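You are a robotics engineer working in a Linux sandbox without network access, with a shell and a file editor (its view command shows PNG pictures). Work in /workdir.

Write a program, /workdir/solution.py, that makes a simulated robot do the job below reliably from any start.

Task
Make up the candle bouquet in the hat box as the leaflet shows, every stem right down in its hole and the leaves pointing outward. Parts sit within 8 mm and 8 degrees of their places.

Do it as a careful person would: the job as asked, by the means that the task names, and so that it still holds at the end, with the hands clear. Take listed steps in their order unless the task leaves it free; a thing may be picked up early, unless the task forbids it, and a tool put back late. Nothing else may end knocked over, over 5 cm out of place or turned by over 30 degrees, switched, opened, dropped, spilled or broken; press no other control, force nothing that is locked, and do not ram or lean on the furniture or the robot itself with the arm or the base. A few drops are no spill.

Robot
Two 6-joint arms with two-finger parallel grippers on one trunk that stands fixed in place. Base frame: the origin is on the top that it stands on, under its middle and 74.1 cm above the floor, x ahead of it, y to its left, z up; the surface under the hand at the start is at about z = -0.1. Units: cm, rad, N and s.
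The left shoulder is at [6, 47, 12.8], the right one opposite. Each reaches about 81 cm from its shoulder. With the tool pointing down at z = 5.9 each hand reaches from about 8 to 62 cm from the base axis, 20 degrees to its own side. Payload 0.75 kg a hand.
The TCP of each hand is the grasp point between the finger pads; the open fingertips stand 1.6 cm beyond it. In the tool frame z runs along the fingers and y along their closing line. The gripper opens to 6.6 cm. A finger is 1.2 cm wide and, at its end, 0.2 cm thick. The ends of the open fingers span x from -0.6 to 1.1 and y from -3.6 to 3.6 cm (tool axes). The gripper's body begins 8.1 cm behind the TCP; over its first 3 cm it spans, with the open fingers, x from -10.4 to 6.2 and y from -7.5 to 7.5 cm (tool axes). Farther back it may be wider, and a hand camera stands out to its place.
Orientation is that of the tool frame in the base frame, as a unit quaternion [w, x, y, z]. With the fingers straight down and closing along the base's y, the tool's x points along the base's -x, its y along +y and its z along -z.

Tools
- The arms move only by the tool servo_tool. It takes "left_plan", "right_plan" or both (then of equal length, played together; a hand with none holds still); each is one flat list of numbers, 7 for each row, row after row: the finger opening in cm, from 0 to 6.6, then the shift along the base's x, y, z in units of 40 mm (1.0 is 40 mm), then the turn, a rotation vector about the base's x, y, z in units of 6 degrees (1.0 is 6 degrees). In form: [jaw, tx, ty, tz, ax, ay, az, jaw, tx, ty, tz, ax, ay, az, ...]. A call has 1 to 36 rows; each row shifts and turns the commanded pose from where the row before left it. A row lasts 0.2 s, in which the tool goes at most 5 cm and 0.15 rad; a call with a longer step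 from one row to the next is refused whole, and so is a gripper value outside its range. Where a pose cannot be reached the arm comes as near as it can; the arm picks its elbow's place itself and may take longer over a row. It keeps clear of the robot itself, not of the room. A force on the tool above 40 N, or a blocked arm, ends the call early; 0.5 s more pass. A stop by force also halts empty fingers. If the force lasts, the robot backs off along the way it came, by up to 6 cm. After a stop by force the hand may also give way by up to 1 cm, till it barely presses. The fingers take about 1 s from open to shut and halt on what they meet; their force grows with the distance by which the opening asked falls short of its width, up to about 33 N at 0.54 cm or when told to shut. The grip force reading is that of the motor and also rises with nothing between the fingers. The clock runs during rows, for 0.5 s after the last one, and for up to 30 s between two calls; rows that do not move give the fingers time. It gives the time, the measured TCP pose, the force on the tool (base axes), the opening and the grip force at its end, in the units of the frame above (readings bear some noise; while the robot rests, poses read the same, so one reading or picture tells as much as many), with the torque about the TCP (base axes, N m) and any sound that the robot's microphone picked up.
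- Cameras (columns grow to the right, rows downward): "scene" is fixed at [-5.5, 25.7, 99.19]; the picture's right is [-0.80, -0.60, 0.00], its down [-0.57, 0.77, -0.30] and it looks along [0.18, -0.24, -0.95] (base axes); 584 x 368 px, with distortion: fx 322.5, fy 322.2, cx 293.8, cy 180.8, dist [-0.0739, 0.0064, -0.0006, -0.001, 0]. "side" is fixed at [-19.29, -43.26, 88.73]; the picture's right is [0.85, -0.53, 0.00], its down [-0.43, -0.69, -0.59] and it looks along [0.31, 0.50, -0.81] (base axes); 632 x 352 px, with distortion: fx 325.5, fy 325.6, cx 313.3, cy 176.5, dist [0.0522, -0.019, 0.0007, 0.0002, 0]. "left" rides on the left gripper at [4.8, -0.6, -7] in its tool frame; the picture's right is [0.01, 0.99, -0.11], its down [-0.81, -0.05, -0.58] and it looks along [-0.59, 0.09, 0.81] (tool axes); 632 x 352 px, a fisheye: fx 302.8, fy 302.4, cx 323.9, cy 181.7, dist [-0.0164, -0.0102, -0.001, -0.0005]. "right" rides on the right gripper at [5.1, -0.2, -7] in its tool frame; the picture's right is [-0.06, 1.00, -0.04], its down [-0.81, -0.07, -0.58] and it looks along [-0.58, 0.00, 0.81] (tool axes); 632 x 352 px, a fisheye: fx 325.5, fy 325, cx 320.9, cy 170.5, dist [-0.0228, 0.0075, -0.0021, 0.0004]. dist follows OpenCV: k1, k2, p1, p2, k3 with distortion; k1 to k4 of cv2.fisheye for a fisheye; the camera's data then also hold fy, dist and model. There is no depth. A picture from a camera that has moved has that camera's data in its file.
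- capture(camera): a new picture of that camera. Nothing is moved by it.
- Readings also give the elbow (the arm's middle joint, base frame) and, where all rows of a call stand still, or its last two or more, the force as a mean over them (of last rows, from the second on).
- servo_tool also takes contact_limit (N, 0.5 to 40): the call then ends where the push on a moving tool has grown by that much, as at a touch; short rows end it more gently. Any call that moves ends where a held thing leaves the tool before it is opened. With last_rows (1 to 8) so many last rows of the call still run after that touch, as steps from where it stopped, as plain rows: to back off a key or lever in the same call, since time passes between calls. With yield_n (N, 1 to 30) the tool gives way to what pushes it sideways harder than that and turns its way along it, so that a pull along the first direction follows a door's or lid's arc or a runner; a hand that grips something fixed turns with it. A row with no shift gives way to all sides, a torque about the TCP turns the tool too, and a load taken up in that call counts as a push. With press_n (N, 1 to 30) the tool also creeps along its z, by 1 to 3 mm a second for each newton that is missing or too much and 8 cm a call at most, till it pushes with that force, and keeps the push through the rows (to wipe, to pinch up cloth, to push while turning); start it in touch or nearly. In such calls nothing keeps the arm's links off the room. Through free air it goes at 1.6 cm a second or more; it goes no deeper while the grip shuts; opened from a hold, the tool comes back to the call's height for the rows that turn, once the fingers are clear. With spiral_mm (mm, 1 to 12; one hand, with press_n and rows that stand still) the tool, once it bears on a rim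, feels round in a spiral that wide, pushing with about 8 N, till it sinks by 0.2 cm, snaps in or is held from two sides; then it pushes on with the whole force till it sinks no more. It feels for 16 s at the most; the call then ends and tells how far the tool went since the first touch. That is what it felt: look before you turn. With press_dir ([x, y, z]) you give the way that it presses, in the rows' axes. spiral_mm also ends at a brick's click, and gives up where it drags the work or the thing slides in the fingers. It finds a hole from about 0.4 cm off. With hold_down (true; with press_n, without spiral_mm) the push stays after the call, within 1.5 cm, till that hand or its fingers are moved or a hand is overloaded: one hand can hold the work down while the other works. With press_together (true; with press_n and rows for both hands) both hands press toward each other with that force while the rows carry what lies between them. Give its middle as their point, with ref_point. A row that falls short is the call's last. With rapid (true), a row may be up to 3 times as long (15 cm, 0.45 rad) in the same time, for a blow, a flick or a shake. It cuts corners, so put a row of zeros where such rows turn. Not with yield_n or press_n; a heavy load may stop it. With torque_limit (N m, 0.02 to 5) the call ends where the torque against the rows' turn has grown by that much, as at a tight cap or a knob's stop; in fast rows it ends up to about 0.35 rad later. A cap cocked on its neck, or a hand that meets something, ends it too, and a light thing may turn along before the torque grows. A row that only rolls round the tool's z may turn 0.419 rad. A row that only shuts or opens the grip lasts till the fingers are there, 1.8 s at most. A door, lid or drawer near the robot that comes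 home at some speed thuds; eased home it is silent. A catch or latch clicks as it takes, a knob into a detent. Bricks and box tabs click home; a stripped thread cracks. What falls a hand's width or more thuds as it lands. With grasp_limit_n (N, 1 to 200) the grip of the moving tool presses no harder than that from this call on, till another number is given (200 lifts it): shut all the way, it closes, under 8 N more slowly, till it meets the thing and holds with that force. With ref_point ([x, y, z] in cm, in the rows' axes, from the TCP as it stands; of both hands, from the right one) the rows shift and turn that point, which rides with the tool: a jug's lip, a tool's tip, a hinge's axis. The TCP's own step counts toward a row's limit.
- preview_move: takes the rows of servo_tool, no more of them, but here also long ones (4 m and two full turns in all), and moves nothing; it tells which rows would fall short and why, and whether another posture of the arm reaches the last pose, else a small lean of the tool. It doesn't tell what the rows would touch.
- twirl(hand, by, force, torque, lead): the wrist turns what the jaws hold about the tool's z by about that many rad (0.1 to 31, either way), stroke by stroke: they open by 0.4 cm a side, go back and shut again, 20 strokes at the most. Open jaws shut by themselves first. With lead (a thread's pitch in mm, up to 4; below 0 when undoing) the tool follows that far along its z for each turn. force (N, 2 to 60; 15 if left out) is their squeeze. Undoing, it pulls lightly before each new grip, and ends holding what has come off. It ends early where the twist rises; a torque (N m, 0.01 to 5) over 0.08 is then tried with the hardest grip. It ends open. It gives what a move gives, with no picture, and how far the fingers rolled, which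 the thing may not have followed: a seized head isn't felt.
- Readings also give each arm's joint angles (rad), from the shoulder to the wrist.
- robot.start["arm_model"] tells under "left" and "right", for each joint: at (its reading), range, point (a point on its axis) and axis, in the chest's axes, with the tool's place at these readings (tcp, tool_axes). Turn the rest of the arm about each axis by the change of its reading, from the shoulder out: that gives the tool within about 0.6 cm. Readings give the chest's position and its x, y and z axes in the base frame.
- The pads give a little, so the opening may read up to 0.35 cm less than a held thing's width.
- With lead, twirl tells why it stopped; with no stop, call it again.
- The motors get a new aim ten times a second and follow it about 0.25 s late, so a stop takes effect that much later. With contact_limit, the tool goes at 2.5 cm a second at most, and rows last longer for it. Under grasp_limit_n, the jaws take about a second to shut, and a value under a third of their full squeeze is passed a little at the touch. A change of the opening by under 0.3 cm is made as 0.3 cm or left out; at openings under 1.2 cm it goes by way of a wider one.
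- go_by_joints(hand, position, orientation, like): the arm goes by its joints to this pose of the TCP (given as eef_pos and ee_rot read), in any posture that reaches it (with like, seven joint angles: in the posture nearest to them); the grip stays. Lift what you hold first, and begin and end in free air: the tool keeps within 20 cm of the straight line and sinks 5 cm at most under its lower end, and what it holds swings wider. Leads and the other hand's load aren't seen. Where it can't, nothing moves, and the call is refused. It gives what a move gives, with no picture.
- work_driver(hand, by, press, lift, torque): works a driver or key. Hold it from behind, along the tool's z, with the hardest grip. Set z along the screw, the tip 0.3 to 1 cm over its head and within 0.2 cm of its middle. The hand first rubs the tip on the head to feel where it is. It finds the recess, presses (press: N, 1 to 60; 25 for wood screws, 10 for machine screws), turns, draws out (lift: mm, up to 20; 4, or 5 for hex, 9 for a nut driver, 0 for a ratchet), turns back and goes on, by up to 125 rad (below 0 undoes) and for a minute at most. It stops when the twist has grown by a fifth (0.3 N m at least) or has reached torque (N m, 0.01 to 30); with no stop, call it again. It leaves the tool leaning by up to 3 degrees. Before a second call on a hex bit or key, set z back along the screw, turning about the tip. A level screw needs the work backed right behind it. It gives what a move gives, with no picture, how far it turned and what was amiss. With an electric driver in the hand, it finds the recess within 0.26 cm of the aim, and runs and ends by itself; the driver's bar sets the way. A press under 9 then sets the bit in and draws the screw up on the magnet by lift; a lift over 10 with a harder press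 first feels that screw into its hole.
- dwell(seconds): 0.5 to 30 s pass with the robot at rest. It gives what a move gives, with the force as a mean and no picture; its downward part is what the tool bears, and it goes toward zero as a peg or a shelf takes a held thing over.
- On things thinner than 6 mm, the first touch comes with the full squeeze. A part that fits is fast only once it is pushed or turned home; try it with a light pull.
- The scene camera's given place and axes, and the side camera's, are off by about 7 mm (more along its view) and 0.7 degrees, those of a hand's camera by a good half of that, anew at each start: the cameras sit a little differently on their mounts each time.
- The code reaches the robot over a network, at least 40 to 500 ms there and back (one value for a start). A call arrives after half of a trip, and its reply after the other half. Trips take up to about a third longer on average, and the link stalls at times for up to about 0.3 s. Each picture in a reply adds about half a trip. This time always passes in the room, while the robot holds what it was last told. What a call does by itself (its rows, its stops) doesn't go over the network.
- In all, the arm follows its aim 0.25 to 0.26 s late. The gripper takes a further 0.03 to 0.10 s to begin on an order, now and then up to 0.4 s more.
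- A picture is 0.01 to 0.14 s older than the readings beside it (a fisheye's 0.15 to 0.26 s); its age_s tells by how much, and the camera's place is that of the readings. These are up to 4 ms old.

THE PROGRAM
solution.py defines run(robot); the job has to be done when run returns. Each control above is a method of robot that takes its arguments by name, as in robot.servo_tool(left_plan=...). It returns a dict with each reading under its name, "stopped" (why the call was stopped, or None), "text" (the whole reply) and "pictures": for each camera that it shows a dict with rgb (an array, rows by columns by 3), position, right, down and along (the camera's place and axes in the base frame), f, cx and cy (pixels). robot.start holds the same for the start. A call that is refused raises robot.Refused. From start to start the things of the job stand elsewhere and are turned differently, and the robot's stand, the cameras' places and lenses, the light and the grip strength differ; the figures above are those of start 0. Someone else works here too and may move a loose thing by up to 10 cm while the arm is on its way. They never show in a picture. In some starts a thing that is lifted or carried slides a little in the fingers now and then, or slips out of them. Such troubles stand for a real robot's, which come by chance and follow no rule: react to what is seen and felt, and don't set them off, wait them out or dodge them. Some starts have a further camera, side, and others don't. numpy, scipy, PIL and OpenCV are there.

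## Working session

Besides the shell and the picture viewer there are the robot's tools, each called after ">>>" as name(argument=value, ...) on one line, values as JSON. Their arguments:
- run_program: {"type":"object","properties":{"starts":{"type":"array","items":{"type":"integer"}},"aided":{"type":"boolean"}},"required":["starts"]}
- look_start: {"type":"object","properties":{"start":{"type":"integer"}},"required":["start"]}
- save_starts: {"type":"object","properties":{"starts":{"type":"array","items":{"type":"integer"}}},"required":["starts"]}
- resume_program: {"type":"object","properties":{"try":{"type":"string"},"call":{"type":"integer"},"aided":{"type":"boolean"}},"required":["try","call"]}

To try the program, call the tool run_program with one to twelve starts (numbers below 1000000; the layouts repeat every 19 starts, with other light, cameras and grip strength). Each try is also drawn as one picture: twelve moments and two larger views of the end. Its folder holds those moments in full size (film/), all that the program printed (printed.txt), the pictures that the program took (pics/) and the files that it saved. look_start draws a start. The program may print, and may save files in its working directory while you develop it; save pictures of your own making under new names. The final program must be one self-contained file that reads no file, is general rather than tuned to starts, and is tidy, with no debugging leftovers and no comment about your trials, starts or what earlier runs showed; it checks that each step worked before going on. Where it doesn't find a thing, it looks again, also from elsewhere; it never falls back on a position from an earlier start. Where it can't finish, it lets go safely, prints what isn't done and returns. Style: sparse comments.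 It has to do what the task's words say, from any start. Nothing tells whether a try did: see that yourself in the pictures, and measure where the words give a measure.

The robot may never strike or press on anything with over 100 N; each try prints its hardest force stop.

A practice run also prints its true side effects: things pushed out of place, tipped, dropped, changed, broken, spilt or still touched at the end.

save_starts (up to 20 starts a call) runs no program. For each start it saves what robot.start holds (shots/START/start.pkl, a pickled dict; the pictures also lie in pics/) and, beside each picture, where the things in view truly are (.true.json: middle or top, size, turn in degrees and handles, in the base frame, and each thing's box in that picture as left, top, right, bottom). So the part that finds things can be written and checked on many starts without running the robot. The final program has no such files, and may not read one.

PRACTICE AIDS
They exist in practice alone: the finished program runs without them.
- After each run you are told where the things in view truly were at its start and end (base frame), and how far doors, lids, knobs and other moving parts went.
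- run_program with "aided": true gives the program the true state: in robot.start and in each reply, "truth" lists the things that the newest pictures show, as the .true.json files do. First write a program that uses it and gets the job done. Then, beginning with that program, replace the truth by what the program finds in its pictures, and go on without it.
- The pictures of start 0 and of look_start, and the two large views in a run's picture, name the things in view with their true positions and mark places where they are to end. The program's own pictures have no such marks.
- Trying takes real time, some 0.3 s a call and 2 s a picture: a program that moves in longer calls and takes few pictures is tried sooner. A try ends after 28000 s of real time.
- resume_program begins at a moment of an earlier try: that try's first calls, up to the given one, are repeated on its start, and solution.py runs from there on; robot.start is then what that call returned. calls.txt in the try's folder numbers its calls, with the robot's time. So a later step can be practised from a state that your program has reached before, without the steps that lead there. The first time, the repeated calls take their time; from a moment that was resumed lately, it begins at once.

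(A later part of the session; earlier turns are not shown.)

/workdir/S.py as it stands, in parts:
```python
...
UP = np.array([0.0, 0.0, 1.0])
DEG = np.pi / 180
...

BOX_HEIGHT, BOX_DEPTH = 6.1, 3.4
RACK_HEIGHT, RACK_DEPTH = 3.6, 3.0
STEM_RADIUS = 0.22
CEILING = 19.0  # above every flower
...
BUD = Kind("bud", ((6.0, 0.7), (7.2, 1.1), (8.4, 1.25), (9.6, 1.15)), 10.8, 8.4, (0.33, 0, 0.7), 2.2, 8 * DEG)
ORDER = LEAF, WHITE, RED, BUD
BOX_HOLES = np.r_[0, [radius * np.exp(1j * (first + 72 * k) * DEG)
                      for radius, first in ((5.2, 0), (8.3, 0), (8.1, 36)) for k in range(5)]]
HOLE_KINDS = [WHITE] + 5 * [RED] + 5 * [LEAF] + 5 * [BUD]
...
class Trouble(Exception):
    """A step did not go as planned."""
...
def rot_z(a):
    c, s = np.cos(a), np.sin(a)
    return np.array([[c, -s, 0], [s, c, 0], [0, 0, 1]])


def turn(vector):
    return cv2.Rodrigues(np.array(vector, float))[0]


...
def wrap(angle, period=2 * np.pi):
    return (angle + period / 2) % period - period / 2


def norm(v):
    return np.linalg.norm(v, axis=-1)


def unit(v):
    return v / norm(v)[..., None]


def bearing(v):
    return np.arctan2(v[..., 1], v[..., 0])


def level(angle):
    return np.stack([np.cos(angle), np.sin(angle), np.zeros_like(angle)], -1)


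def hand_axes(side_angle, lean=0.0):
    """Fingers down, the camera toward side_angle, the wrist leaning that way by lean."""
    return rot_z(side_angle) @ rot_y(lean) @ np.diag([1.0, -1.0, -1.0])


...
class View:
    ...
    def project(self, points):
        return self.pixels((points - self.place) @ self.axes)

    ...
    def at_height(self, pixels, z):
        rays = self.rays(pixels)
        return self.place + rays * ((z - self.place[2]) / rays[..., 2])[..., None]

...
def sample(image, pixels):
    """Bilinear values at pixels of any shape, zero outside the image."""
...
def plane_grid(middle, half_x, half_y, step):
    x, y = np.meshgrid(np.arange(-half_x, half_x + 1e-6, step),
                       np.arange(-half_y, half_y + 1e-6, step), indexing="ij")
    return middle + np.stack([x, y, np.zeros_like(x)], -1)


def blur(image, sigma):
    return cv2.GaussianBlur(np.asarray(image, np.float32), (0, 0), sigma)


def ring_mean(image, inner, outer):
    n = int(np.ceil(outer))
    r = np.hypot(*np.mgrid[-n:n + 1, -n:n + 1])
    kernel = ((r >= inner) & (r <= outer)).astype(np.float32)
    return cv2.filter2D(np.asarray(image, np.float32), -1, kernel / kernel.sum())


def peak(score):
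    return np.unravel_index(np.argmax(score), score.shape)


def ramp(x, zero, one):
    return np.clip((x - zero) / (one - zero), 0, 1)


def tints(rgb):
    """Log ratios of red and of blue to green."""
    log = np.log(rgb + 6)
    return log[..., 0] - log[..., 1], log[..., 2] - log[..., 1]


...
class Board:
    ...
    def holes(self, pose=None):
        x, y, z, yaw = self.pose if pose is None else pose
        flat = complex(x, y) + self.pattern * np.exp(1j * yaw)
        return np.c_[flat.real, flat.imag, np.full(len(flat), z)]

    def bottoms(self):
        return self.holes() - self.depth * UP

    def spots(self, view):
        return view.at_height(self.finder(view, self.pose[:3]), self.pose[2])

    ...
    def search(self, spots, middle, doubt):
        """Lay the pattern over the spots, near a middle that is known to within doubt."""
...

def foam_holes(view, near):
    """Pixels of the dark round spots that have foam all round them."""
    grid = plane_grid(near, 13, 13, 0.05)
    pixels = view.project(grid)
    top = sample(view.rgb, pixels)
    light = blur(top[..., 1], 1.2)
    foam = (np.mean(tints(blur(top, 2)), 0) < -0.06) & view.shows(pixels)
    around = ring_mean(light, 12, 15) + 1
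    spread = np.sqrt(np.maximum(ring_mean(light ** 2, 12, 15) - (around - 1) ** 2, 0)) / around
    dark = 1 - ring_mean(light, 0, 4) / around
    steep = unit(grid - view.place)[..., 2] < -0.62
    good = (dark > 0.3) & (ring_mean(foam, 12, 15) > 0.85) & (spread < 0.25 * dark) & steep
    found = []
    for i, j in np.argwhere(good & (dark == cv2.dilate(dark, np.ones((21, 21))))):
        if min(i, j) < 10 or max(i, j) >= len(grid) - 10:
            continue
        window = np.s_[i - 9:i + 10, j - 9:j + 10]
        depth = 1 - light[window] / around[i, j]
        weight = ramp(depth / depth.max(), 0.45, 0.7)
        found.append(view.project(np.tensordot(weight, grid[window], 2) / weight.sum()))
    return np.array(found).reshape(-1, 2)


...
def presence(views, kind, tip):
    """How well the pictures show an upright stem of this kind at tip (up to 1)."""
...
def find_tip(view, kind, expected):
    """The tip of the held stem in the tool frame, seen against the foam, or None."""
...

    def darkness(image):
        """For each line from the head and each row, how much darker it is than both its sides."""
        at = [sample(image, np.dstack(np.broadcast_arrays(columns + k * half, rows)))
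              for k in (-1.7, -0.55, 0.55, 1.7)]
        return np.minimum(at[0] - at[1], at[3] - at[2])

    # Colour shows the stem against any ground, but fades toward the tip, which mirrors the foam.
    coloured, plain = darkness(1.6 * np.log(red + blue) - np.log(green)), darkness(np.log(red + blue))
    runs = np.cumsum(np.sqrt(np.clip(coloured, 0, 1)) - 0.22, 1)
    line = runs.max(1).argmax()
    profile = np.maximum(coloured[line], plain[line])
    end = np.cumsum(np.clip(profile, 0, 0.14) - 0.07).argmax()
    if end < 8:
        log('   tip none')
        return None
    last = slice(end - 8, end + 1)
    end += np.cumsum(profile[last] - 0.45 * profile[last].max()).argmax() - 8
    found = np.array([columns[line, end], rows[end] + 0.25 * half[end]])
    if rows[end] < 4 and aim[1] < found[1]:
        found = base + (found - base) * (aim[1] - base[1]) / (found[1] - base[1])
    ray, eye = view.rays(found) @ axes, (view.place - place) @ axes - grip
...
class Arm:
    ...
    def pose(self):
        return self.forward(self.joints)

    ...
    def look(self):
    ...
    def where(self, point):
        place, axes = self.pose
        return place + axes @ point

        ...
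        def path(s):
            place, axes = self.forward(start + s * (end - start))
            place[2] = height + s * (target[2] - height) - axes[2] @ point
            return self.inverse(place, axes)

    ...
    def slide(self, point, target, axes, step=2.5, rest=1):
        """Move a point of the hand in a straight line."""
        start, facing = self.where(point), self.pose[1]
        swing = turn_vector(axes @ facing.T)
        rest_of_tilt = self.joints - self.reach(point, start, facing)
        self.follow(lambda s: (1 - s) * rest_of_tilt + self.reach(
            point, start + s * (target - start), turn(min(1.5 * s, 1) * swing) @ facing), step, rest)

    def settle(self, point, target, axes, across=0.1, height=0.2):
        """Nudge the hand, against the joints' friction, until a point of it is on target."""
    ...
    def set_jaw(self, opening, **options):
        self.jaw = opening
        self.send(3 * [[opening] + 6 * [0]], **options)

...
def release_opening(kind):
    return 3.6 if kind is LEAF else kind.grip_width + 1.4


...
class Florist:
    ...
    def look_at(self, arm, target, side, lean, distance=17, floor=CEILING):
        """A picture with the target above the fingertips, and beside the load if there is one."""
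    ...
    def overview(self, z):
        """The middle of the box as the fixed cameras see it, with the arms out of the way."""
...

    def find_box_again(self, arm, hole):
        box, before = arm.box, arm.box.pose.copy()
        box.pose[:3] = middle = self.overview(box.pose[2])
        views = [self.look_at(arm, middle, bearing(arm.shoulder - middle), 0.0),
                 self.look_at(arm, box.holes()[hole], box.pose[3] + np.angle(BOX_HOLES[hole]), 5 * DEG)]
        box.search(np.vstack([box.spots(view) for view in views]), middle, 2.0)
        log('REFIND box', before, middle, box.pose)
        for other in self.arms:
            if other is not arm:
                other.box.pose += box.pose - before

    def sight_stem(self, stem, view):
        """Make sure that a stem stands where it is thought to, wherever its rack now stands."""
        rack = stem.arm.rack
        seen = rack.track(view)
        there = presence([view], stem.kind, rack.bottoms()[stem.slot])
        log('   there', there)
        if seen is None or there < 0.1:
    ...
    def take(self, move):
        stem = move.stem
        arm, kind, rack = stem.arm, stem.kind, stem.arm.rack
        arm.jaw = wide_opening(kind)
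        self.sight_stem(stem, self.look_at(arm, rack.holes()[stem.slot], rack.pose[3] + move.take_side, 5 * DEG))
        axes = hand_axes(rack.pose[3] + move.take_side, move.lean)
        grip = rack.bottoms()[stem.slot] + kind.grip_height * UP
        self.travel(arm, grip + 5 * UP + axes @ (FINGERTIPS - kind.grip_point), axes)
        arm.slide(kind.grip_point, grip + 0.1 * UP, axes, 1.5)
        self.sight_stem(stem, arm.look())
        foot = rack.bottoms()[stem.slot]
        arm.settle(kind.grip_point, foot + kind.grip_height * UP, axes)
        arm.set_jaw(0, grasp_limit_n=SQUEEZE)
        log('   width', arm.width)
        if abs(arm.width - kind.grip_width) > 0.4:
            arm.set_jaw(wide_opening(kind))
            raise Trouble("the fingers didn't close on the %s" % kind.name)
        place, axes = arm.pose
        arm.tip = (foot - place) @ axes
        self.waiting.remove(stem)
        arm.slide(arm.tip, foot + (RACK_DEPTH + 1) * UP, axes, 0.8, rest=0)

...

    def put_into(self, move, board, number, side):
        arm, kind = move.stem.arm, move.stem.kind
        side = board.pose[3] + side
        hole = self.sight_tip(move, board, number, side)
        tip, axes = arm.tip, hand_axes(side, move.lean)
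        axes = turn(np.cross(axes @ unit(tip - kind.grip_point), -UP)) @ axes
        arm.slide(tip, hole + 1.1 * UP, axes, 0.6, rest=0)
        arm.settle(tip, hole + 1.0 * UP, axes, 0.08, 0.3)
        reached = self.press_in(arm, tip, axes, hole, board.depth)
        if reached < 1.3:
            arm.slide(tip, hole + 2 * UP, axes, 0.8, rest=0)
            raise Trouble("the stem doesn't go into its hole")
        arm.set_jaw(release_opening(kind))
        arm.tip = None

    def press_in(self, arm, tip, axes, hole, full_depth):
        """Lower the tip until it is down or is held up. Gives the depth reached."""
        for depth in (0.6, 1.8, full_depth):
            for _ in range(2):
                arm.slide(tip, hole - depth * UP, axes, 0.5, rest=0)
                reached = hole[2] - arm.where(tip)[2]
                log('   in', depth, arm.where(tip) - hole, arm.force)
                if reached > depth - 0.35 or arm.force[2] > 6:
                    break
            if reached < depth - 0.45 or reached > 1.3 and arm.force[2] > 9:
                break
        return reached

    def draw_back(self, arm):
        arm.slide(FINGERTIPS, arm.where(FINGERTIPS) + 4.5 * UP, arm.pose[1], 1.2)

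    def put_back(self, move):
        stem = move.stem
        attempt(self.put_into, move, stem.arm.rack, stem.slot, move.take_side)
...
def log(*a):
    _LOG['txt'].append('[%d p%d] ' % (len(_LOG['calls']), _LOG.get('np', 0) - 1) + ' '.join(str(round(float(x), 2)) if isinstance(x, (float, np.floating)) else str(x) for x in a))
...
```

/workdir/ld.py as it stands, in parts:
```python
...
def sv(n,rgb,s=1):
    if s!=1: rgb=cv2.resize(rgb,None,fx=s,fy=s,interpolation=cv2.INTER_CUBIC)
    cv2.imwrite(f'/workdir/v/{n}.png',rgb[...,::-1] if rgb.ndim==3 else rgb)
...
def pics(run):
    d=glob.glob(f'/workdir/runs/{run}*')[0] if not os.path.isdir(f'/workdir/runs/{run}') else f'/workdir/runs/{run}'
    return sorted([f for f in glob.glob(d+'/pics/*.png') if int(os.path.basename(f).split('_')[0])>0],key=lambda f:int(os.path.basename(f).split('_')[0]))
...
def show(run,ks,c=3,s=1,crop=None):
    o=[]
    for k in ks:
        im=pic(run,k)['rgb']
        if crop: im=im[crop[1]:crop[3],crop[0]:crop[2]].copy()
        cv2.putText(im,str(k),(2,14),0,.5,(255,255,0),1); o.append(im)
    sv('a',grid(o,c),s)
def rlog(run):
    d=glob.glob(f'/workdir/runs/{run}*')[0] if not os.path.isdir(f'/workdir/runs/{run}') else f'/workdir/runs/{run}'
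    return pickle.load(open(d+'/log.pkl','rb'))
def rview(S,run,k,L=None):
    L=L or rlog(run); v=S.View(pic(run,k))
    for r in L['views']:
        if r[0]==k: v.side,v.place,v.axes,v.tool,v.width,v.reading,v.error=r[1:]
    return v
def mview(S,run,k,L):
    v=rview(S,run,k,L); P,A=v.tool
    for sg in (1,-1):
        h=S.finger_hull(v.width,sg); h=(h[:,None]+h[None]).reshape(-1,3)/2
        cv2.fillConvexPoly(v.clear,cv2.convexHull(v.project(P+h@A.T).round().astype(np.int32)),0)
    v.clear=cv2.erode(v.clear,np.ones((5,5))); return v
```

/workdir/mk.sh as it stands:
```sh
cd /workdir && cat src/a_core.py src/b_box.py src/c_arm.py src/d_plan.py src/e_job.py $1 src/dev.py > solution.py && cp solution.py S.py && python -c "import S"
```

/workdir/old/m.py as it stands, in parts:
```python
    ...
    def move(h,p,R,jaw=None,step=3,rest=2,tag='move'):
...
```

View /workdir/v/a.png

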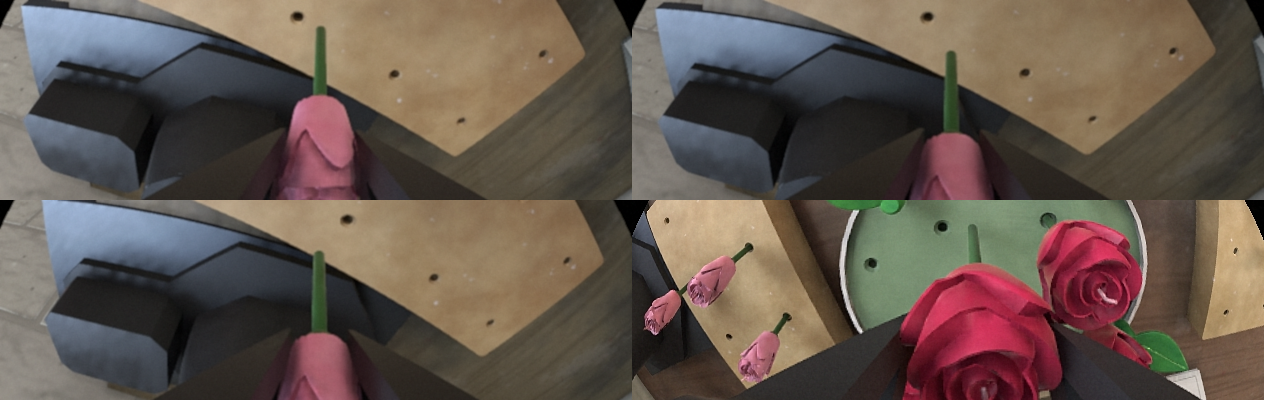

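```bash
cd /workdir && grep "p22[89]\]\|p23[01]\]" runs/015_start8/log.txt | grep -v settle | cut -c1-120; grep -h -A9 "FAILED" runs/015*/log.txt | grep " in [13]" | cut -c1-80 | head -24; python - <<'EOF'
from ld import *
f=pics('015_start8'); ks=[k for k in range(229,261) if 'right' in f[k]]; print(ks)
show('015_start8',ks[1:4]+ks[-12::4]+[196],7,1,(230,0,410,260))
EOF
```

```text
[795 p228]    track 5 [2 4 6 7] [-0.02  0.  ] 0.06
[795 p228]    tip 0.75 [-0.03  0.08  0.01] [320.31  27.55]
[798 p228]    in 0.6 [-0.04  0.04 -0.69] [-0.2  0.1  1.4]
[799 p228]    in 1.8 [-0.02 -0.   -1.91] [-0.3  0.2  2.6]
[800 p228]    in 3.0 [ 0.04  0.   -3.02] [-0.6  0.8  5.6]
[802 p228] MOVE bud right slot 2 hole 11 cost 15.45 [ 18. 120.   0.]
[805 p229]    track 6 [0 2 3 4 5 7] [0.01 0.01] 0.06
[805 p229]    there 1.0
[809 p230]    track 3 [2 4 5] [ 0.02 -0.04] 0.1
[809 p230]    there 1.0
[811 p230]    width 2.16
[812 p230] CHAOS box [-3.5  -4.11  0.   -0.22]
[816 p231]    track 1 []  0.0
[93 p38]    in 1.8 [-0.04  0.03 -1.84] [0.4 0.3 3.5]
[94 p38]    in 3.0 [-0.02 -0.03 -2.98] [ 1.9 -0.4  6.7]
[235 p67]    in 1.8 [-0.11 -0.   -1.84] [1.7 0.6 2.8]
[236 p67]    in 3.0 [-0.11 -0.   -2.93] [-0.2  1.1  5.8]
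[444 p107]    in 1.8 [-0.04 -0.02 -1.84] [ 0.7 -0.3  3.8]
[445 p107]    in 3.0 [ 0.   -0.2  -3.02] [ 0.1 -0.9  7.7]
[133 p45]    in 1.8 [-0.08  0.03 -1.97] [-0.2  0.   2.7]
[134 p45]    in 3.0 [-0.06  0.05 -2.99] [1.3 0.4 6.9]
[295 p89]    in 1.8 [ 0.04 -0.09 -1.96] [ 0.3 -0.2  3.2]
[296 p89]    in 3.0 [ 0.   -0.07 -3.03] [1.1 0.5 6.5]
[449 p122]    in 1.8 [-0.    0.1  -2.02] [-0.3 -0.5  1.5]
[450 p122]    in 3.0 [ 0.04 -0.13 -3.01] [0.7 1.5 9.6]
[76 p32]    in 1.8 [-0.01 -0.04 -1.87] [-0.4  1.4  2.5]
[77 p32]    in 3.0 [ 0.01 -0.03 -2.99] [0.4 0.5 2.5]
[177 p53]    in 1.8 [-0.05 -0.08 -1.89] [ 0.9 -0.4  2.3]
[178 p53]    in 3.0 [-0.06 -0.08 -3.01] [1.8 0.3 9.4]
[325 p82]    in 1.8 [-0.08 -0.08 -1.97] [0.1 0.  0.6]
[326 p82]    in 3.0 [-0.02  0.01 -3.11] [ 1.2 -0.6  8.8]
[515 p128]    in 1.8 [ 0.08  0.02 -1.84] [-0.3  0.1  2.6]
[516 p128]    in 3.0 [ 0.04  0.04 -3.01] [-0.6 -0.9  9.4]
[608 p151]    in 1.8 [-0.05  0.01 -1.87] [-0.1 -0.6  2.1]
[609 p151]    in 3.0 [-0.09  0.05 -2.99] [ 0.  -0.5  6.5]
[708 p189]    in 1.8 [-0.02  0.   -1.87] [-0.3  0.2  2.4]
[709 p189]    in 3.0 [ 0.04  0.03 -3.03] [-0.3  0.   8.4]
[229, 230, 231, 234, 235, 236, 239, 240, 241, 244, 245, 246, 249, 250, 251, 254, 255, 256, 259, 260]
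```

View /workdir/v/a.png

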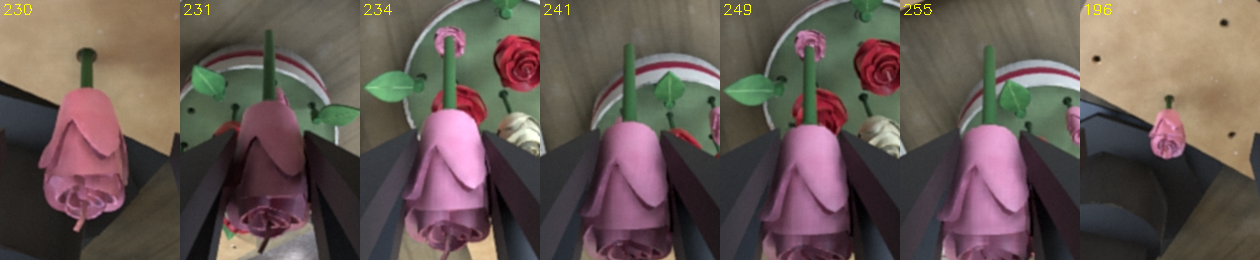

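```bash
cd /workdir && cat > t2.py <<'EOF'
import sys,re
from ld import *
from S import *
for run in sys.argv[1:]:
    L=rlog(run); cur=[]; f=pics(run); npic=0
    def flush():
        if cur and cur[-1][0]-cur[0][0]>70:
            print(run[4:],'dur %d'%(cur[-1][0]-cur[0][0]),'w',' '.join('%.2f'%c[1] for c in cur[::max(1,len(cur)//8)]),'| head row',' '.join('%d'%c[2] for c in cur if c[2]))
        cur.clear()
    side=None
    for n,k,d in L['calls']:
        if n=='servo_tool':
            s='left' if 'left_plan' in k else 'right'
            if k[s+'_plan'][0]==0: side=s; cur.append((d['time'],d[s+'_grip_width'],0))
            elif s==side: flush(); side=None
        elif side and k['camera']==side:
            im=blur(cv2.imread(f[npic])[...,::-1][:,305:335],1); m=(np.mean(tints(im),0)>0.15).mean(1)>0.8
            r=170
            while r>0 and m[r]: r-=1
            cur.append((cur[-1][0],cur[-1][1],r))
        npic+=len(d['pictures'])
EOF
python t2.py 015_start{8,9,11}
```

```text
start8 dur 162 w 2.16 2.16 2.16 2.16 2.16 2.16 2.16 2.16 2.16 | head row 94 94 94 96 93 95 93 92 93 95 93 93 96 95 95 93 95 93 94
start8 dur 151 w 2.16 2.16 2.16 2.16 2.16 2.16 2.16 2.16 2.16 | head row 97 95 96 96 94 97 97 94 97 98 95 96 97 95 97 97 95 97 95
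start8 dur 120 w 2.16 2.01 1.95 1.86 1.83 1.83 1.74 1.74 1.74 | head row 102 109 116 117 115 116 122 121 123 122 124 126 126 124 126 126 132 134 133 133
start9 dur 127 w 2.15 2.15 2.09 2.09 2.04 2.04 2.04 2.04 1.99 | head row 97 94 102 102 98 102 102 102 107 107 102 107 107 102 107 106 102 112 117
start9 dur 135 w 2.18 2.18 2.18 2.18 2.18 2.16 2.15 2.09 2.09 | head row 104 95 101 102 95 98 97 95 99 103 95 101 98 95 99 101 96 101 108
start9 dur 128 w 2.15 2.15 2.15 2.15 2.15 2.15 2.13 2.13 2.13 | head row 105 95 102 103 95 99 98 95 97 101 95 100 101 95 98 103 95 99 102
start9 dur 127 w 2.18 2.18 2.18 2.18 2.18 2.18 2.18 2.18 2.12 | head row 103 92 95 96 92 95 95 92 97 99 92 97 94 92 100 97 92 95 105
```

```bash
cd /workdir && cat > tw.py <<'EOF'
import sys,re
from ld import *
for run in [os.path.basename(r) for a in sys.argv[1:] for r in sorted(glob.glob(f'runs/{a}*'))]:
    L=rlog(run); cur=[]; out=[]; side=None
    for n,k,d in L['calls']:
        if n=='servo_tool':
            s='left' if 'left_plan' in k else 'right'
            if k[s+'_plan'][0]==0: side=s; cur.append(d[s+'_grip_width'])
            elif s==side:
                if len(cur)>4: out.append('%.2f'%cur[0]+('(%+.2f)'%(cur[-1]-cur[0]) if abs(cur[-1]-cur[0])>.025 else ''))
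                cur=[]; side=None
    print(run[4:],*out)
EOF
python tw.py 013 015
```

```text
start2 0.99 0.95(+0.04) 0.99 0.99 0.95(+0.04) 3.72 3.80(-0.04) 3.76 3.88(-0.04) 3.76 3.72 2.13 2.17 2.17 2.20 2.17
start3 0.97 0.97 0.97 0.97 0.97 3.76 3.80 3.78 3.72 3.72 3.76 2.13 2.19 2.19 2.17 2.17
start5 0.96 0.96 0.96 0.96 1.00(-0.04) 3.68 3.78 3.82 3.76 3.72 3.78 2.16 2.16 2.20 2.18(-0.06) 2.18
start6 0.97 0.96 0.97 0.97 0.97 3.81 3.70 3.79 3.72 3.79 3.76 2.16 2.13 2.17 2.13 2.17
start7 0.97 0.95 0.95 0.95 0.97 3.70 3.77 3.75 3.75 3.73 3.80 2.20 2.20 2.17 2.17 2.15
start8 0.96 0.96 0.96 0.99(-0.03) 0.96 3.84(-0.09) 3.81(-0.06)
start10 0.98 0.98 0.96 0.98 0.98 0.98 0.98 3.74 3.82(-0.06) 3.78 3.82 3.81 3.70(-0.10) 2.21 2.14 2.14(-0.06) 2.18 2.21(-0.05) 2.14
start11 0.97 0.97 0.97 0.97 0.96 0.97 3.76 3.87 3.85 3.76 3.83 3.81 3.81 2.17 2.17 2.17 2.17 2.17 2.13
start8 0.96 0.96 0.96 0.96 0.96 0.96 0.96 3.78(-0.03) 3.84 3.78(-0.06) 3.81(-0.06) 3.75(-0.12) 3.66 3.81 2.19 2.13 2.16(-0.15) 2.16(-0.06) 2.19 2.19 2.16 2.16 2.16(-0.42)
start9 0.97 0.96 0.97 0.97 0.97 3.72 3.67 3.82 3.74 3.81 3.73 2.17(-0.08) 2.16 2.17 2.15(-0.16) 2.11 2.18(-0.10) 2.15 2.18(-0.06)
```

```bash
cd /workdir && sh mk.sh && cat > t1.py <<'EOF'
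from ld import *
import S,inspect
from S import *
src=inspect.getsource(find_tip).replace("    if end < 8:","    print(line,columns[line,[0,-1]],half[[0,-1]],rows[::8],coloured[line,::8],plain[line,::8],runs.max(1)[::2],sep='\\n')\n    if end < 8:")
exec(src)
run='015_start8'; L=rlog(run)
for t,k,a in L['obj']:
    if t=='tip' and k==262: find_tip(rview(S,run,k,L),BUD,a[1])
show(run,[261,262],2,3,(240,0,400,140))
EOF
python t1.py
```

```text
20
[318.86 318.14]
[5.79 4.53]
[81.88 77.88 73.88 69.88 65.88 61.88 57.88 53.88 49.88 45.88 41.88 37.88 33.88 29.88 25.88 21.88 17.88 13.88  9.88  5.88  1.88]
[ 0.29  0.25  0.13 -0.25 -0.24 -0.26 -0.07  0.33  0.1   0.    0.    0.    0.   -0.01 -0.01 -0.01 -0.   -0.02 -0.03 -0.02 -0.01]
[-0.12 -0.15 -0.35 -0.87 -0.88 -0.89 -0.61  0.15  0.1   0.    0.01  0.01 -0.   -0.02 -0.02 -0.01 -0.01 -0.04 -0.05 -0.03 -0.01]
[-0.09  0.2   0.71  3.19  4.37  2.57  0.77  1.28  2.59  3.91  4.76  3.79  2.24  0.85  0.37  0.04 -0.02 -0.07 -0.12 -0.16 -0.17]
```

View /workdir/v/a.png

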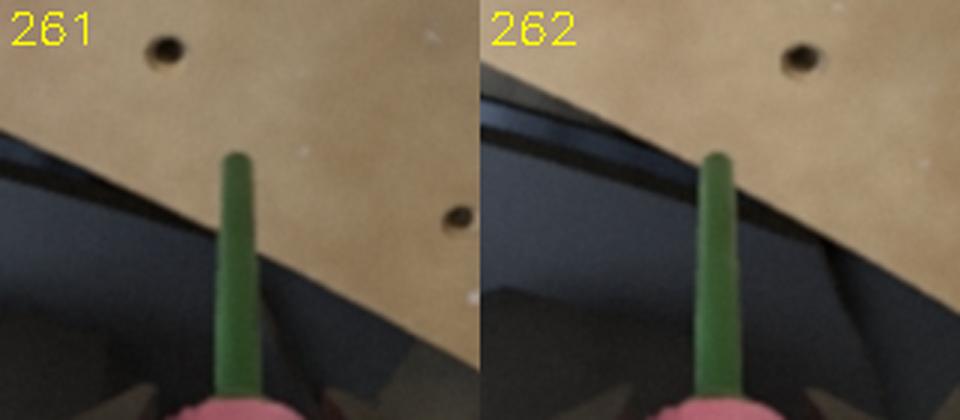

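```bash
cd /workdir && cat > t1.py <<'EOF'
import sys,re
from ld import *
import S
from S import *
def spot_rim(views, near, R=9.95, H=0.7):
    grid = plane_grid(near + H * UP, 18, 18, 0.1)
    votes = 0
    for view in views:
        white = np.log(blur(view.rgb.min(2), 0.7) + 10)
        ridge = cv2.morphologyEx(white, cv2.MORPH_TOPHAT, cv2.getStructuringElement(cv2.MORPH_ELLIPSE,(7,7)))
        votes += sample(ramp(ridge, 0.05, 0.3) * view.clear, view.project(grid))
    score = ring_mean(votes, 10*R-1.5, 10*R+1.5)[105:-105,105:-105]
    b=peak(score); s2=score.copy(); s2[max(b[0]-8,0):b[0]+9,max(b[1]-8,0):b[1]+9]=0
    return grid[105:-105,105:-105][b] - H * UP, score.max(), s2.max(), votes
o=[]
for run in sys.argv[1:]:
    L=rlog(run); cal={a[0]:a for t,k,a in L['obj'] if t=='cal'}; out=[]
    for t in [t for t in L['txt'] if 'REFIND' in t][:14]:
        k=int(re.match(r'\[\d+ p(-?\d+)',t).group(1)); mid=np.array([float(x) for x in t.split('[')[3].split(']')[0].split()])
        vs=[mview(S,run,j,L) for j in (k-1,k)]
        m,s,s2,votes=spot_rim(vs,mid); out.append('%.1f>%.1f(%.2f/%.2f)'%(norm((mid-cal[vs[0].side][2][:3])[:2]),norm((m-cal[vs[0].side][2][:3])[:2]),s,s2))
    print(run[4:],*out); o+=[v.rgb.astype(np.uint8)[:,130:490] for v in vs]+[(votes*127).astype(np.uint8)]
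sv('a',grid(o[:6],3))
EOF
python t1.py 015_start{8,9,10,11}
```

```text
start8 0.7>0.3(0.61/0.29) 3.6>0.1(0.76/0.26) 3.2>0.1(0.72/0.27) 4.5>0.1(0.81/0.25) 4.2>0.1(0.80/0.26) 4.2>0.1(0.77/0.27) 4.0>0.1(0.79/0.26) 4.5>0.1(0.83/0.23) 4.5>0.1(0.82/0.25) 4.5>0.1(0.82/0.24) 4.2>0.2(0.77/0.23) 4.2>0.1(0.79/0.26) 4.5>0.1(0.81/0.26) 4.5>0.1(0.81/0.26)
start9 1.0>0.1(0.79/0.31) 0.5>0.0(0.71/0.32) 0.5>0.0(0.65/0.31) 0.2>0.1(0.56/0.32) 3.4>0.1(0.62/0.31) 3.6>0.1(0.56/0.33) 3.4>0.1(0.57/0.35) 3.4>0.1(0.58/0.34) 3.4>0.1(0.57/0.33) 3.4>0.1(0.57/0.35) 3.4>0.1(0.76/0.37) 3.4>0.1(0.59/0.34) 3.4>0.1(0.58/0.34) 3.4>0.1(0.58/0.34)
start10 1.0>0.0(0.66/0.31)
start11 1.8>0.1(0.84/0.26) 1.7>0.1(0.74/0.22) 1.9>0.1(1.08/0.25) 2.1>0.0(0.93/0.35) 0.8>0.0(0.56/0.29) 1.2>0.0(0.59/0.31)
```

View /workdir/v/a.png

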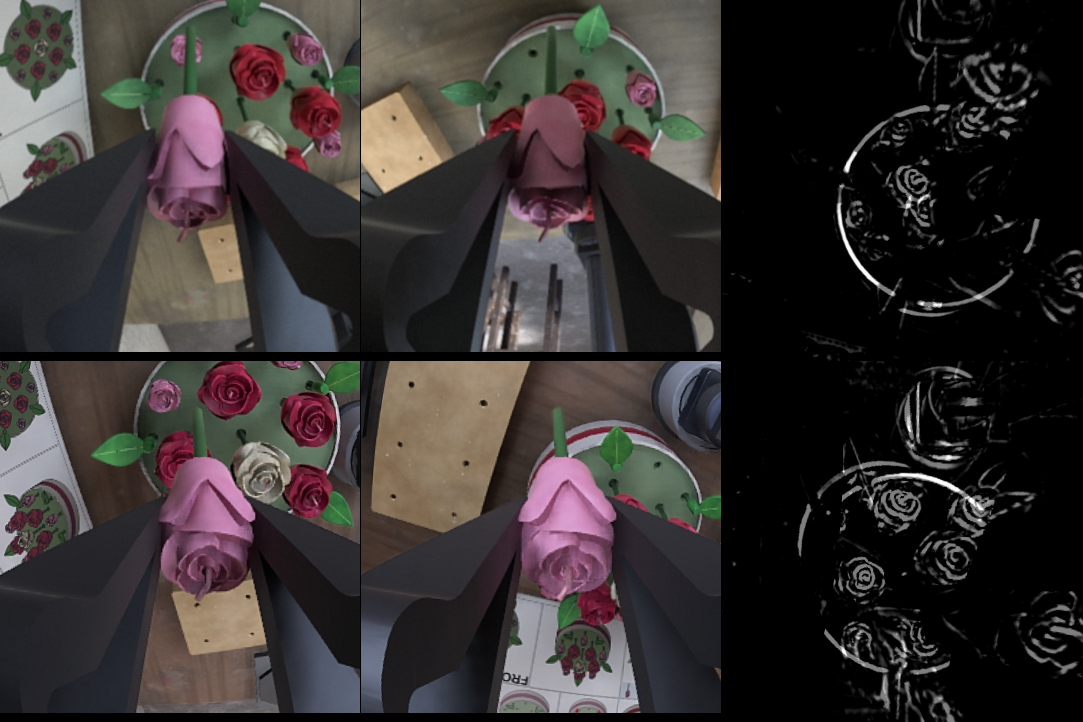

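```bash
cd /workdir && python - <<'EOF'
p='src/a_core.py'; s=open(p).read()
s=s.replace("BOX_HEIGHT, BOX_DEPTH = 6.1, 3.4\n","BOX_HEIGHT, BOX_DEPTH = 6.1, 3.4\nRIM_RADIUS, RIM_HEIGHT = 9.95, 0.7\n")
open(p,'w').write(s)
p='src/b_box.py'; s=open(p).read()
s=s.replace('''def foam_holes(''','''def spot_rim(views, near):
    """The middle of the box by its thin white rim, which shows however full it is."""
    grid = plane_grid(near + RIM_HEIGHT * UP, 18, 18, 0.1)
    votes = 0
    for view in views:
        white = np.log(blur(view.rgb.min(2), 0.7) + 10)
        ridge = cv2.morphologyEx(white, cv2.MORPH_TOPHAT, cv2.getStructuringElement(cv2.MORPH_ELLIPSE, (7, 7)))
        votes += sample(ramp(ridge, 0.05, 0.3) * view.clear, view.project(grid))
    inner = np.s_[105:-105, 105:-105]
    score = ring_mean(votes, 10 * RIM_RADIUS - 1.5, 10 * RIM_RADIUS + 1.5)
    return grid[inner][peak(score[inner])] - RIM_HEIGHT * UP


def foam_holes(''')
s=s.replace("""    coloured, plain = darkness(1.6 * np.log(red + blue) - np.log(green)), darkness(np.log(red + blue))
""","""    coloured = np.maximum(*(darkness(weight * np.log(red + blue) - np.log(green)) for weight in (1.0, 1.6)))
    plain = darkness(np.log(red + blue))
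""")
open(p,'w').write(s)

p='src/e_job.py'; s=open(p).read()
a=s.index('    def find_box_again('); b=s.index('        for other in self.arms:\n            if other is not arm')
s=s[:a]+'''    def find_box_again(self, arm, hole):
        box, before = arm.box, arm.box.pose.copy()
        near = self.overview(box.pose[2])
        views = [self.look_at(arm, near, bearing(arm.shoulder - near) + roll, 0.0) for roll in (-1.0, 1.0)]
        box.pose[:3] = spot_rim(views, near)
        views.append(self.look_at(arm, box.holes()[hole], box.pose[3] + np.angle(BOX_HOLES[hole]), 5 * DEG))
        box.search(np.vstack([box.spots(view) for view in views]), spot_rim(views, near), 0.4)

        def likeness(yaw):
            box.pose[3] = yaw
            return sum(presence(views, HOLE_KINDS[n], box.bottoms()[n]) for n in self.filled)

        # The outer holes look alike every 36 degrees; the stems in them don't.
        yaw = max(box.pose[3], box.pose[3] + 36 * DEG, key=likeness)
        box.pose[3] = before[3] + wrap(yaw - before[3], 72 * DEG)
        log('REFIND box', before, near, box.pose)
'''+s[b:]
a=s.index('    def put_into('); b=s.index('    def press_in(')
s=s[:a]+'''    def put_into(self, move, board, number, side):
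        """Lower the held stem into a hole, and let go once it is surely in."""
        arm, kind = move.stem.arm, move.stem.kind
        side = board.pose[3] + side
        hole = self.sight_tip(move, board, number, side)
        for _ in range(2):
            axes = hand_axes(side, move.lean)
            axes = turn(np.cross(axes @ unit(arm.tip - kind.grip_point), -UP)) @ axes
            arm.slide(arm.tip, hole + 1.1 * UP, axes, 0.6, rest=0)
            arm.settle(arm.tip, hole + 1.0 * UP, axes, 0.08, 0.3)
            reached = self.press_in(arm, axes, hole, board.depth)
            if reached > board.depth - 0.7 or self.is_in_hole(arm, kind, hole, reached):
                arm.set_jaw(release_opening(kind))
                arm.tip = None
                return
            arm.slide(arm.tip, np.r_[arm.where(arm.tip)[:2], hole[2] + 1.6], axes, 0.8, rest=0)
        raise Trouble("the stem doesn't go into its hole")

    def is_in_hole(self, arm, kind, hole, reached):
        """See whether a stem that is held up binds in its hole or stands beside it."""
        view = arm.look()
        place, axes = view.tool
        tip = find_tip(view, kind, arm.tip)
        if tip is not None:
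            foot = view.at_height(view.project(place + axes @ tip), hole[2])
            off = norm(foot - hole - 0.2 * level(bearing(view.place - hole)))
            log('   BLOCKED', reached, (foot - hole) @ rot_z(bearing(view.place - hole)), off)
            if 0.45 < off < 3:
                arm.tip = (foot - place) @ axes
                return False
        return reached > 1.3

'''+s[b:]
s=s.replace("def press_in(self, arm, tip, axes, hole, full_depth):","def press_in(self, arm, axes, hole, full_depth):")
a=s.index('    def press_in('); b=s.index('    def draw_back(')
s=s[:a]+s[a:b].replace("(tip","(arm.tip")+s[b:]
open(p,'w').write(s)
EOF
cat > src/chaos.py <<'EOF'


_rng = np.random.default_rng(1)
_pi, _ins, _st = Florist.press_in, Florist.insert, Florist.sight_tip
def _press(self, arm, axes, hole, full):
    if _rng.random() < 0.5:
        for d in (0.6, _rng.uniform(1.5, 2.6)):
            arm.slide(arm.tip, hole - d * UP, axes, 0.5, rest=0)
            r = hole[2] - arm.where(arm.tip)[2]
            log('   in', d, arm.where(arm.tip) - hole, arm.force)
            if r < d - 0.45: return r
        log('CHAOS early', r)
        return r
    return _pi(self, arm, axes, hole, full)
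def insert(self, move):
    if not hasattr(move, 'dice'):
        move.dice = _rng.random()
        if move.dice > 0.9 or len(self.filled) in (13, 15):
            d = np.r_[_rng.uniform(2, 9) * level(_rng.uniform(0, 7)), _rng.normal() * 0.2]; log('CHAOS box', d, move.stem.arm.box.pose)
            for a in self.arms: a.box.pose += d
    _ins(self, move)
def sight_tip(self, move, *a):
    h = _st(self, move, *a)
    if _rng.random() < 0.35 and not hasattr(move, 'm'):
        move.m = 1; d = np.array([_rng.choice((-1, 1)) * _rng.uniform(0.3, 0.9), _rng.uniform(-0.3, 0.3), 0]); log('CHAOS tip', d)
        move.stem.arm.tip = move.stem.arm.tip + d
    return h
Florist.press_in, Florist.insert, Florist.sight_tip = _press, insert, sight_tip
_init = Florist.__init__
def _init2(self, robot):
    global _rng
    _rng = np.random.default_rng(int(1000 * abs(robot.start['left_eef_pos'][0]))); _init(self, robot)
Florist.__init__ = _init2
EOF
sh mk.sh; python t1.py >/dev/null 2>&1; python - <<'EOF'
from ld import *
import S
from S import *
D=[]
for run in [os.path.basename(r) for r in glob.glob('runs/01[35]*')]:
    L=rlog(run)
    for t,k,a in L['obj']:
        if t!='tip': continue
        tip=find_tip(rview(S,run,k,L),[x for x in ORDER if x.name==a[0]][0],a[1])
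        if tip is None or norm(tip-a[1])>.3: print(run,k,a[0],None if tip is None else tip-a[1], None if a[2] is None else a[2]-a[1])
        D.append(1)
print(len(D))
EOF
sh mk.sh src/chaos.py
```

```text
015_start8 96 red rose [-0.35  0.02  0.03] [-0.35  0.02  0.03]
015_start8 101 red rose None None
015_start8 102 red rose None None
015_start8 132 bud [-0.31  0.07  0.05] [-0.31  0.07  0.05]
015_start8 261 bud [-1.36  0.06  0.33] [-1.36  0.06  0.33]
015_start8 262 bud [-1.33  0.06  0.32] [-2.62  0.12  0.42]
013_start7 56 leaf [-0.59  0.05  0.19] [-0.6   0.05  0.19]
015_start9 134 bud [-0.32  0.01  0.05] [-0.32  0.01  0.05]
015_start9 189 bud [-0.37  0.05  0.06] [-0.37  0.05  0.06]
015_start9 298 bud [-0.34 -0.01  0.06] [-0.34 -0.01  0.06]
015_start10 102 red rose [-0.59 -0.06  0.06] [-0.59 -0.06  0.06]
015_start10 103 red rose [-0.61 -0.01  0.06] [-0.61 -0.01  0.06]
013_start2 132 bud [-1.13 -0.31  0.03] None
173
```

>>> run_program(starts=[12,14,15,16], aided=true)

```text
start 12: the program ran to its end; ended at 1279 s after 752 calls; force stops 0; side effects: none; picture: runs/016_start12/film.png
truly, at the start (base frame, cm): hat box middle [17.1, 4.5, 2.6], turned -82.0 degrees; wax leaf middle [-4.4, 29.2, 4.3], turned -175.0 degrees; wax leaf middle [-3.7, 21.2, 4.3], turned -175.0 degrees; wax leaf middle [2.6, 29.8, 4.3], turned -175.0 degrees; wax leaf middle [-1.5, -22.4, 4.3], turned -177.0 degrees; wax leaf middle [-1.2, -30.4, 4.3], turned -178.0 degrees; stem rosebud middle [5.6, 22.1, 5.2], turned 83.0 degrees; stem rosebud middle [11.7, 30.7, 5.2], turned 148.0 degrees; stem rosebud middle [7.5, -22.0, 5.2], turned -146.0 degrees; stem rosebud middle [7.7, -30.1, 5.2], turned -135.0 degrees; stem rosebud middle [14.7, -21.9, 5.2],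 turned -28.0 degrees; stem rose middle [12.5, 22.7, 6.3], turned 113.0 degrees; stem rose middle [18.7, 31.4, 6.3], turned 148.0 degrees; stem rose middle [19.3, 23.3, 6.3], turned -159.0 degrees; stem rose middle [14.7, -30.0, 6.3], turned -109.0 degrees; stem rose middle [21.8, -29.9, 6.3], turned -54.0 degrees
truly, at the end (base frame, cm): hat box middle [17.1, 4.4, 2.6], turned -82.0 degrees; wax leaf middle [21.6, -4.9, 6.5], turned -64.0 degrees; wax leaf middle [7.9, 9.4, 6.5], turned 149.0 degrees; wax leaf middle [19.0, 14.6, 6.5], turned 77.0 degrees; wax leaf middle [9.5, -2.7, 6.5], turned -141.0 degrees; wax leaf middle [27.3, 5.9, 6.5], turned 8.0 degrees; stem rosebud middle [22.7, 10.1, 7.4], turned 52.0 degrees; stem rosebud middle [11.8, 30.5, 5.2], turned 155.0 degrees; stem rosebud middle [7.5, -22.0, 5.2], turned -146.0 degrees; stem rosebud middle [7.7, -30.1, 5.2], turned -135.0 degrees; stem rosebud middle [14.7, -21.9, 5.2], turned -28.0 degrees; stem rose middle [18.0, 9.5, 8.5], turned 54.0 degrees; stem rose middle [12.5, 7.0, 8.5], turned -36.0 degrees; stem rose middle [22.4, 5.2, 8.5], turned 84.0 degrees; stem rose middle [19.2, -0.1, 8.5], turned 96.0 degrees; stem rose middle [13.3, 0.7, 8.5], turned 3.0 degrees
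le("the hole in the box isn't to be seen")
<run_path>.Trouble: the hole in the box isn't to be seen

start 14: the program ran to its end; ended at 1057 s after 627 calls; force stops 0; side effects: none; picture: runs/016_start14/film.png
truly, at the start (base frame, cm): hat box middle [18.3, -1.8, 2.6], turned -78.0 degrees; wax leaf middle [1.6, 27.5, 4.3], turned -175.0 degrees; wax leaf middle [2.3, 19.5, 4.3], turned -175.0 degrees; wax leaf middle [8.5, 28.1, 4.3], turned -175.0 degrees; wax leaf middle [5.8, -18.6, 4.3], turned 177.0 degrees; wax leaf middle [5.4, -26.6, 4.3], turned 177.0 degrees; stem rosebud middle [11.4, 20.4, 5.2], turned 70.0 degrees; stem rosebud middle [17.6, 28.8, 5.2], turned 148.0 degrees; stem rosebud middle [14.9, -19.0, 5.2], turned -167.0 degrees; stem rosebud middle [14.4, -27.1, 5.2], turned -111.0 degrees; stem rosebud middle [21.8, -19.6, 5.2], turned -53.0 degrees; stem rose middle [18.4, 21.0, 6.3], turned 95.0 degrees; stem rose middle [24.6, 29.6, 6.3], turned 148.0 degrees; stem rose middle [25.2, 21.6, 6.3], turned -163.0 degrees; stem rose middle [21.3, -27.4, 6.3], turned -131.0 degrees; stem rose middle [28.4, -27.9, 6.3], turned -61.0 degrees
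truly, at the end (base frame, cm): hat box middle [18.3, -1.9, 2.6], turned -78.0 degrees; wax leaf middle [23.4, -10.9, 6.5], turned -61.0 degrees; wax leaf middle [8.9, 2.5, 6.5], turned 154.0 degrees; wax leaf middle [28.5, 0.2, 6.5], turned 12.0 degrees; wax leaf middle [19.5, 8.5, 6.5], turned 83.0 degrees; wax leaf middle [11.4, -9.6, 6.5], turned -129.0 degrees; stem rosebud middle [14.4, 5.3, 7.4], turned 98.0 degrees; stem rosebud middle [23.7, 4.0, 7.4], turned 150.0 degrees; stem rosebud middle [10.4, -3.6, 7.4], turned 133.0 degrees; stem rosebud middle [17.4, -9.8, 7.4], turned 170.0 degrees; stem rosebud middle [25.7, -5.3, 7.4], turned 54.0 degrees; stem rose middle [18.8, 3.2, 8.5], turned 38.0 degrees; stem rose middle [23.4, -0.6, 8.5], turned 25.0 degrees; stem rose middle [13.6, 0.5, 8.5], turned -130.0 degrees; stem rose middle [14.7, -5.8, 8.5], turned -123.0 degrees; stem rose middle [20.9, -6.5, 8.5], turned 16.0 degrees

start 15: the program ran to its end; ended at 899 s after 532 calls; force stops 0; side effects: none; picture: runs/016_start15/film.png
truly, at the start (base frame, cm): hat box middle [21.4, 3.4, 2.8], turned -80.0 degrees; wax leaf middle [-0.1, 28.9, 4.4], turned -165.0 degrees; wax leaf middle [1.9, 21.2, 4.4], turned -165.0 degrees; wax leaf middle [6.7, 30.7, 4.4], turned -165.0 degrees; wax leaf middle [3.4, -20.6, 4.4], turned -172.0 degrees; wax leaf middle [4.6, -28.5, 4.4], turned -172.0 degrees; stem rosebud middle [10.8, 23.6, 5.4], turned 105.0 degrees; stem rosebud middle [15.5, 33.1, 5.4], turned 158.0 degrees; stem rosebud middle [12.6, -19.4, 5.4], turned -114.0 degrees; stem rosebud middle [13.4, -27.2, 5.4], turned -125.0 degrees; stem rosebud middle [19.3, -18.4, 5.4], turned -50.0 degrees; stem rose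 middle [17.4, 25.3, 6.5], turned 75.0 degrees; stem rose middle [22.2, 34.9, 6.5], turned 158.0 degrees; stem rose middle [24.4, 26.9, 6.5], turned 174.0 degrees; stem rose middle [20.4, -26.2, 6.5], turned -103.0 degrees; stem rose middle [27.4, -25.4, 6.5], turned -50.0 degrees
truly, at the end (base frame, cm): hat box middle [21.4, 3.3, 2.8], turned -80.0 degrees; wax leaf middle [22.9, 13.6, 6.6], turned 82.0 degrees; wax leaf middle [12.0, 7.8, 6.6], turned 157.0 degrees; wax leaf middle [31.6, 5.1, 6.6], turned 11.0 degrees; wax leaf middle [26.2, -5.9, 6.6], turned -65.0 degrees; wax leaf middle [14.2, -4.1, 6.6], turned -133.0 degrees; stem rosebud middle [27.0, 9.1, 7.6], turned 1.0 degrees; stem rosebud middle [14.4, 11.4, 0.3], turned -47.0 degrees; stem rosebud middle [13.3, 1.9, 7.6], turned 174.0 degrees; stem rosebud middle [20.3, -4.6, 7.6], turned 156.0 degrees; stem rosebud middle [28.8, -0.2, 7.6], turned 36.0 degrees; stem rose middle [26.7, 4.3, 8.7], turned -5.0 degrees; stem rose middle [16.8, 5.5, 8.7], turned -32.0 degrees; stem rose middle [22.2, 8.5, 8.7], turned 105.0 degrees; stem rose middle [17.6, -0.4, 8.7], turned -114.0 degrees; stem rose middle [23.8, -1.2, 8.7], turned 29.0 degrees

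start 16: the program ran to its end; ended at 918 s after 581 calls; force stops 0; side effects: none; picture: runs/016_start16/film.png
truly, at the start (base frame, cm): hat box middle [19.9, -1.1, 2.8], turned -103.0 degrees; wax leaf middle [5.6, 26.6, 4.4], turned 180.0 degrees; wax leaf middle [5.6, 18.6, 4.4], turned 180.0 degrees; wax leaf middle [12.6, 26.6, 4.4], turned 180.0 degrees; wax leaf middle [-0.8, -18.2, 4.4], turned 174.0 degrees; wax leaf middle [-1.7, -26.1, 4.4], turned 175.0 degrees; stem rosebud middle [14.8, 18.6, 5.4], turned 82.0 degrees; stem rosebud middle [21.7, 26.5, 5.4], turned 143.0 degrees; stem rosebud middle [8.2, -19.1, 5.4], turned -170.0 degrees; stem rosebud middle [7.3, -27.1, 5.4], turned -117.0 degrees; stem rosebud middle [15.1, -20.0, 5.4], turned -64.0 degrees; stem rose middle [21.6, 18.6, 6.5], turned 90.0 degrees; stem rose middle [28.8, 26.6, 6.5], turned 143.0 degrees; stem rose middle [28.6, 18.6, 6.5], turned -165.0 degrees; stem rose middle [14.2, -27.8, 6.5], turned -135.0 degrees; stem rose middle [21.2, -28.8, 6.5], turned -64.0 degrees
truly, at the end (base frame, cm): hat box middle [19.9, -1.0, 2.8], turned -103.0 degrees; wax leaf middle [25.2, 7.9, 6.6], turned 61.0 degrees; wax leaf middle [10.3, -5.1, 6.6], turned -154.0 degrees; wax leaf middle [13.0, 6.9, 6.6], turned 132.0 degrees; wax leaf middle [30.0, -3.2, 6.6], turned -10.0 degrees; wax leaf middle [20.6, -11.4, 6.6], turned -89.0 degrees; stem rosebud middle [27.2, 2.1, 7.6], turned 1.0 degrees; stem rosebud middle [19.1, 7.1, 7.6], turned 109.0 degrees; stem rosebud middle [15.6, -7.8, 7.6], turned 165.0 degrees; stem rosebud middle [25.1, -7.0, 7.6], turned 173.0 degrees; stem rosebud middle [12.0, 1.0, 7.6], turned -149.0 degrees; stem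 rose middle [16.4, 3.1, 8.7], turned 86.0 degrees; stem rose middle [14.9, -3.0, 8.7], turned -141.0 degrees; stem rose middle [22.6, 3.6, 8.7], turned 119.0 degrees; stem rose middle [20.3, -6.3, 8.7], turned 107.0 degrees; stem rose middle [25.1, -2.1, 8.7], turned 3.0 degrees
```

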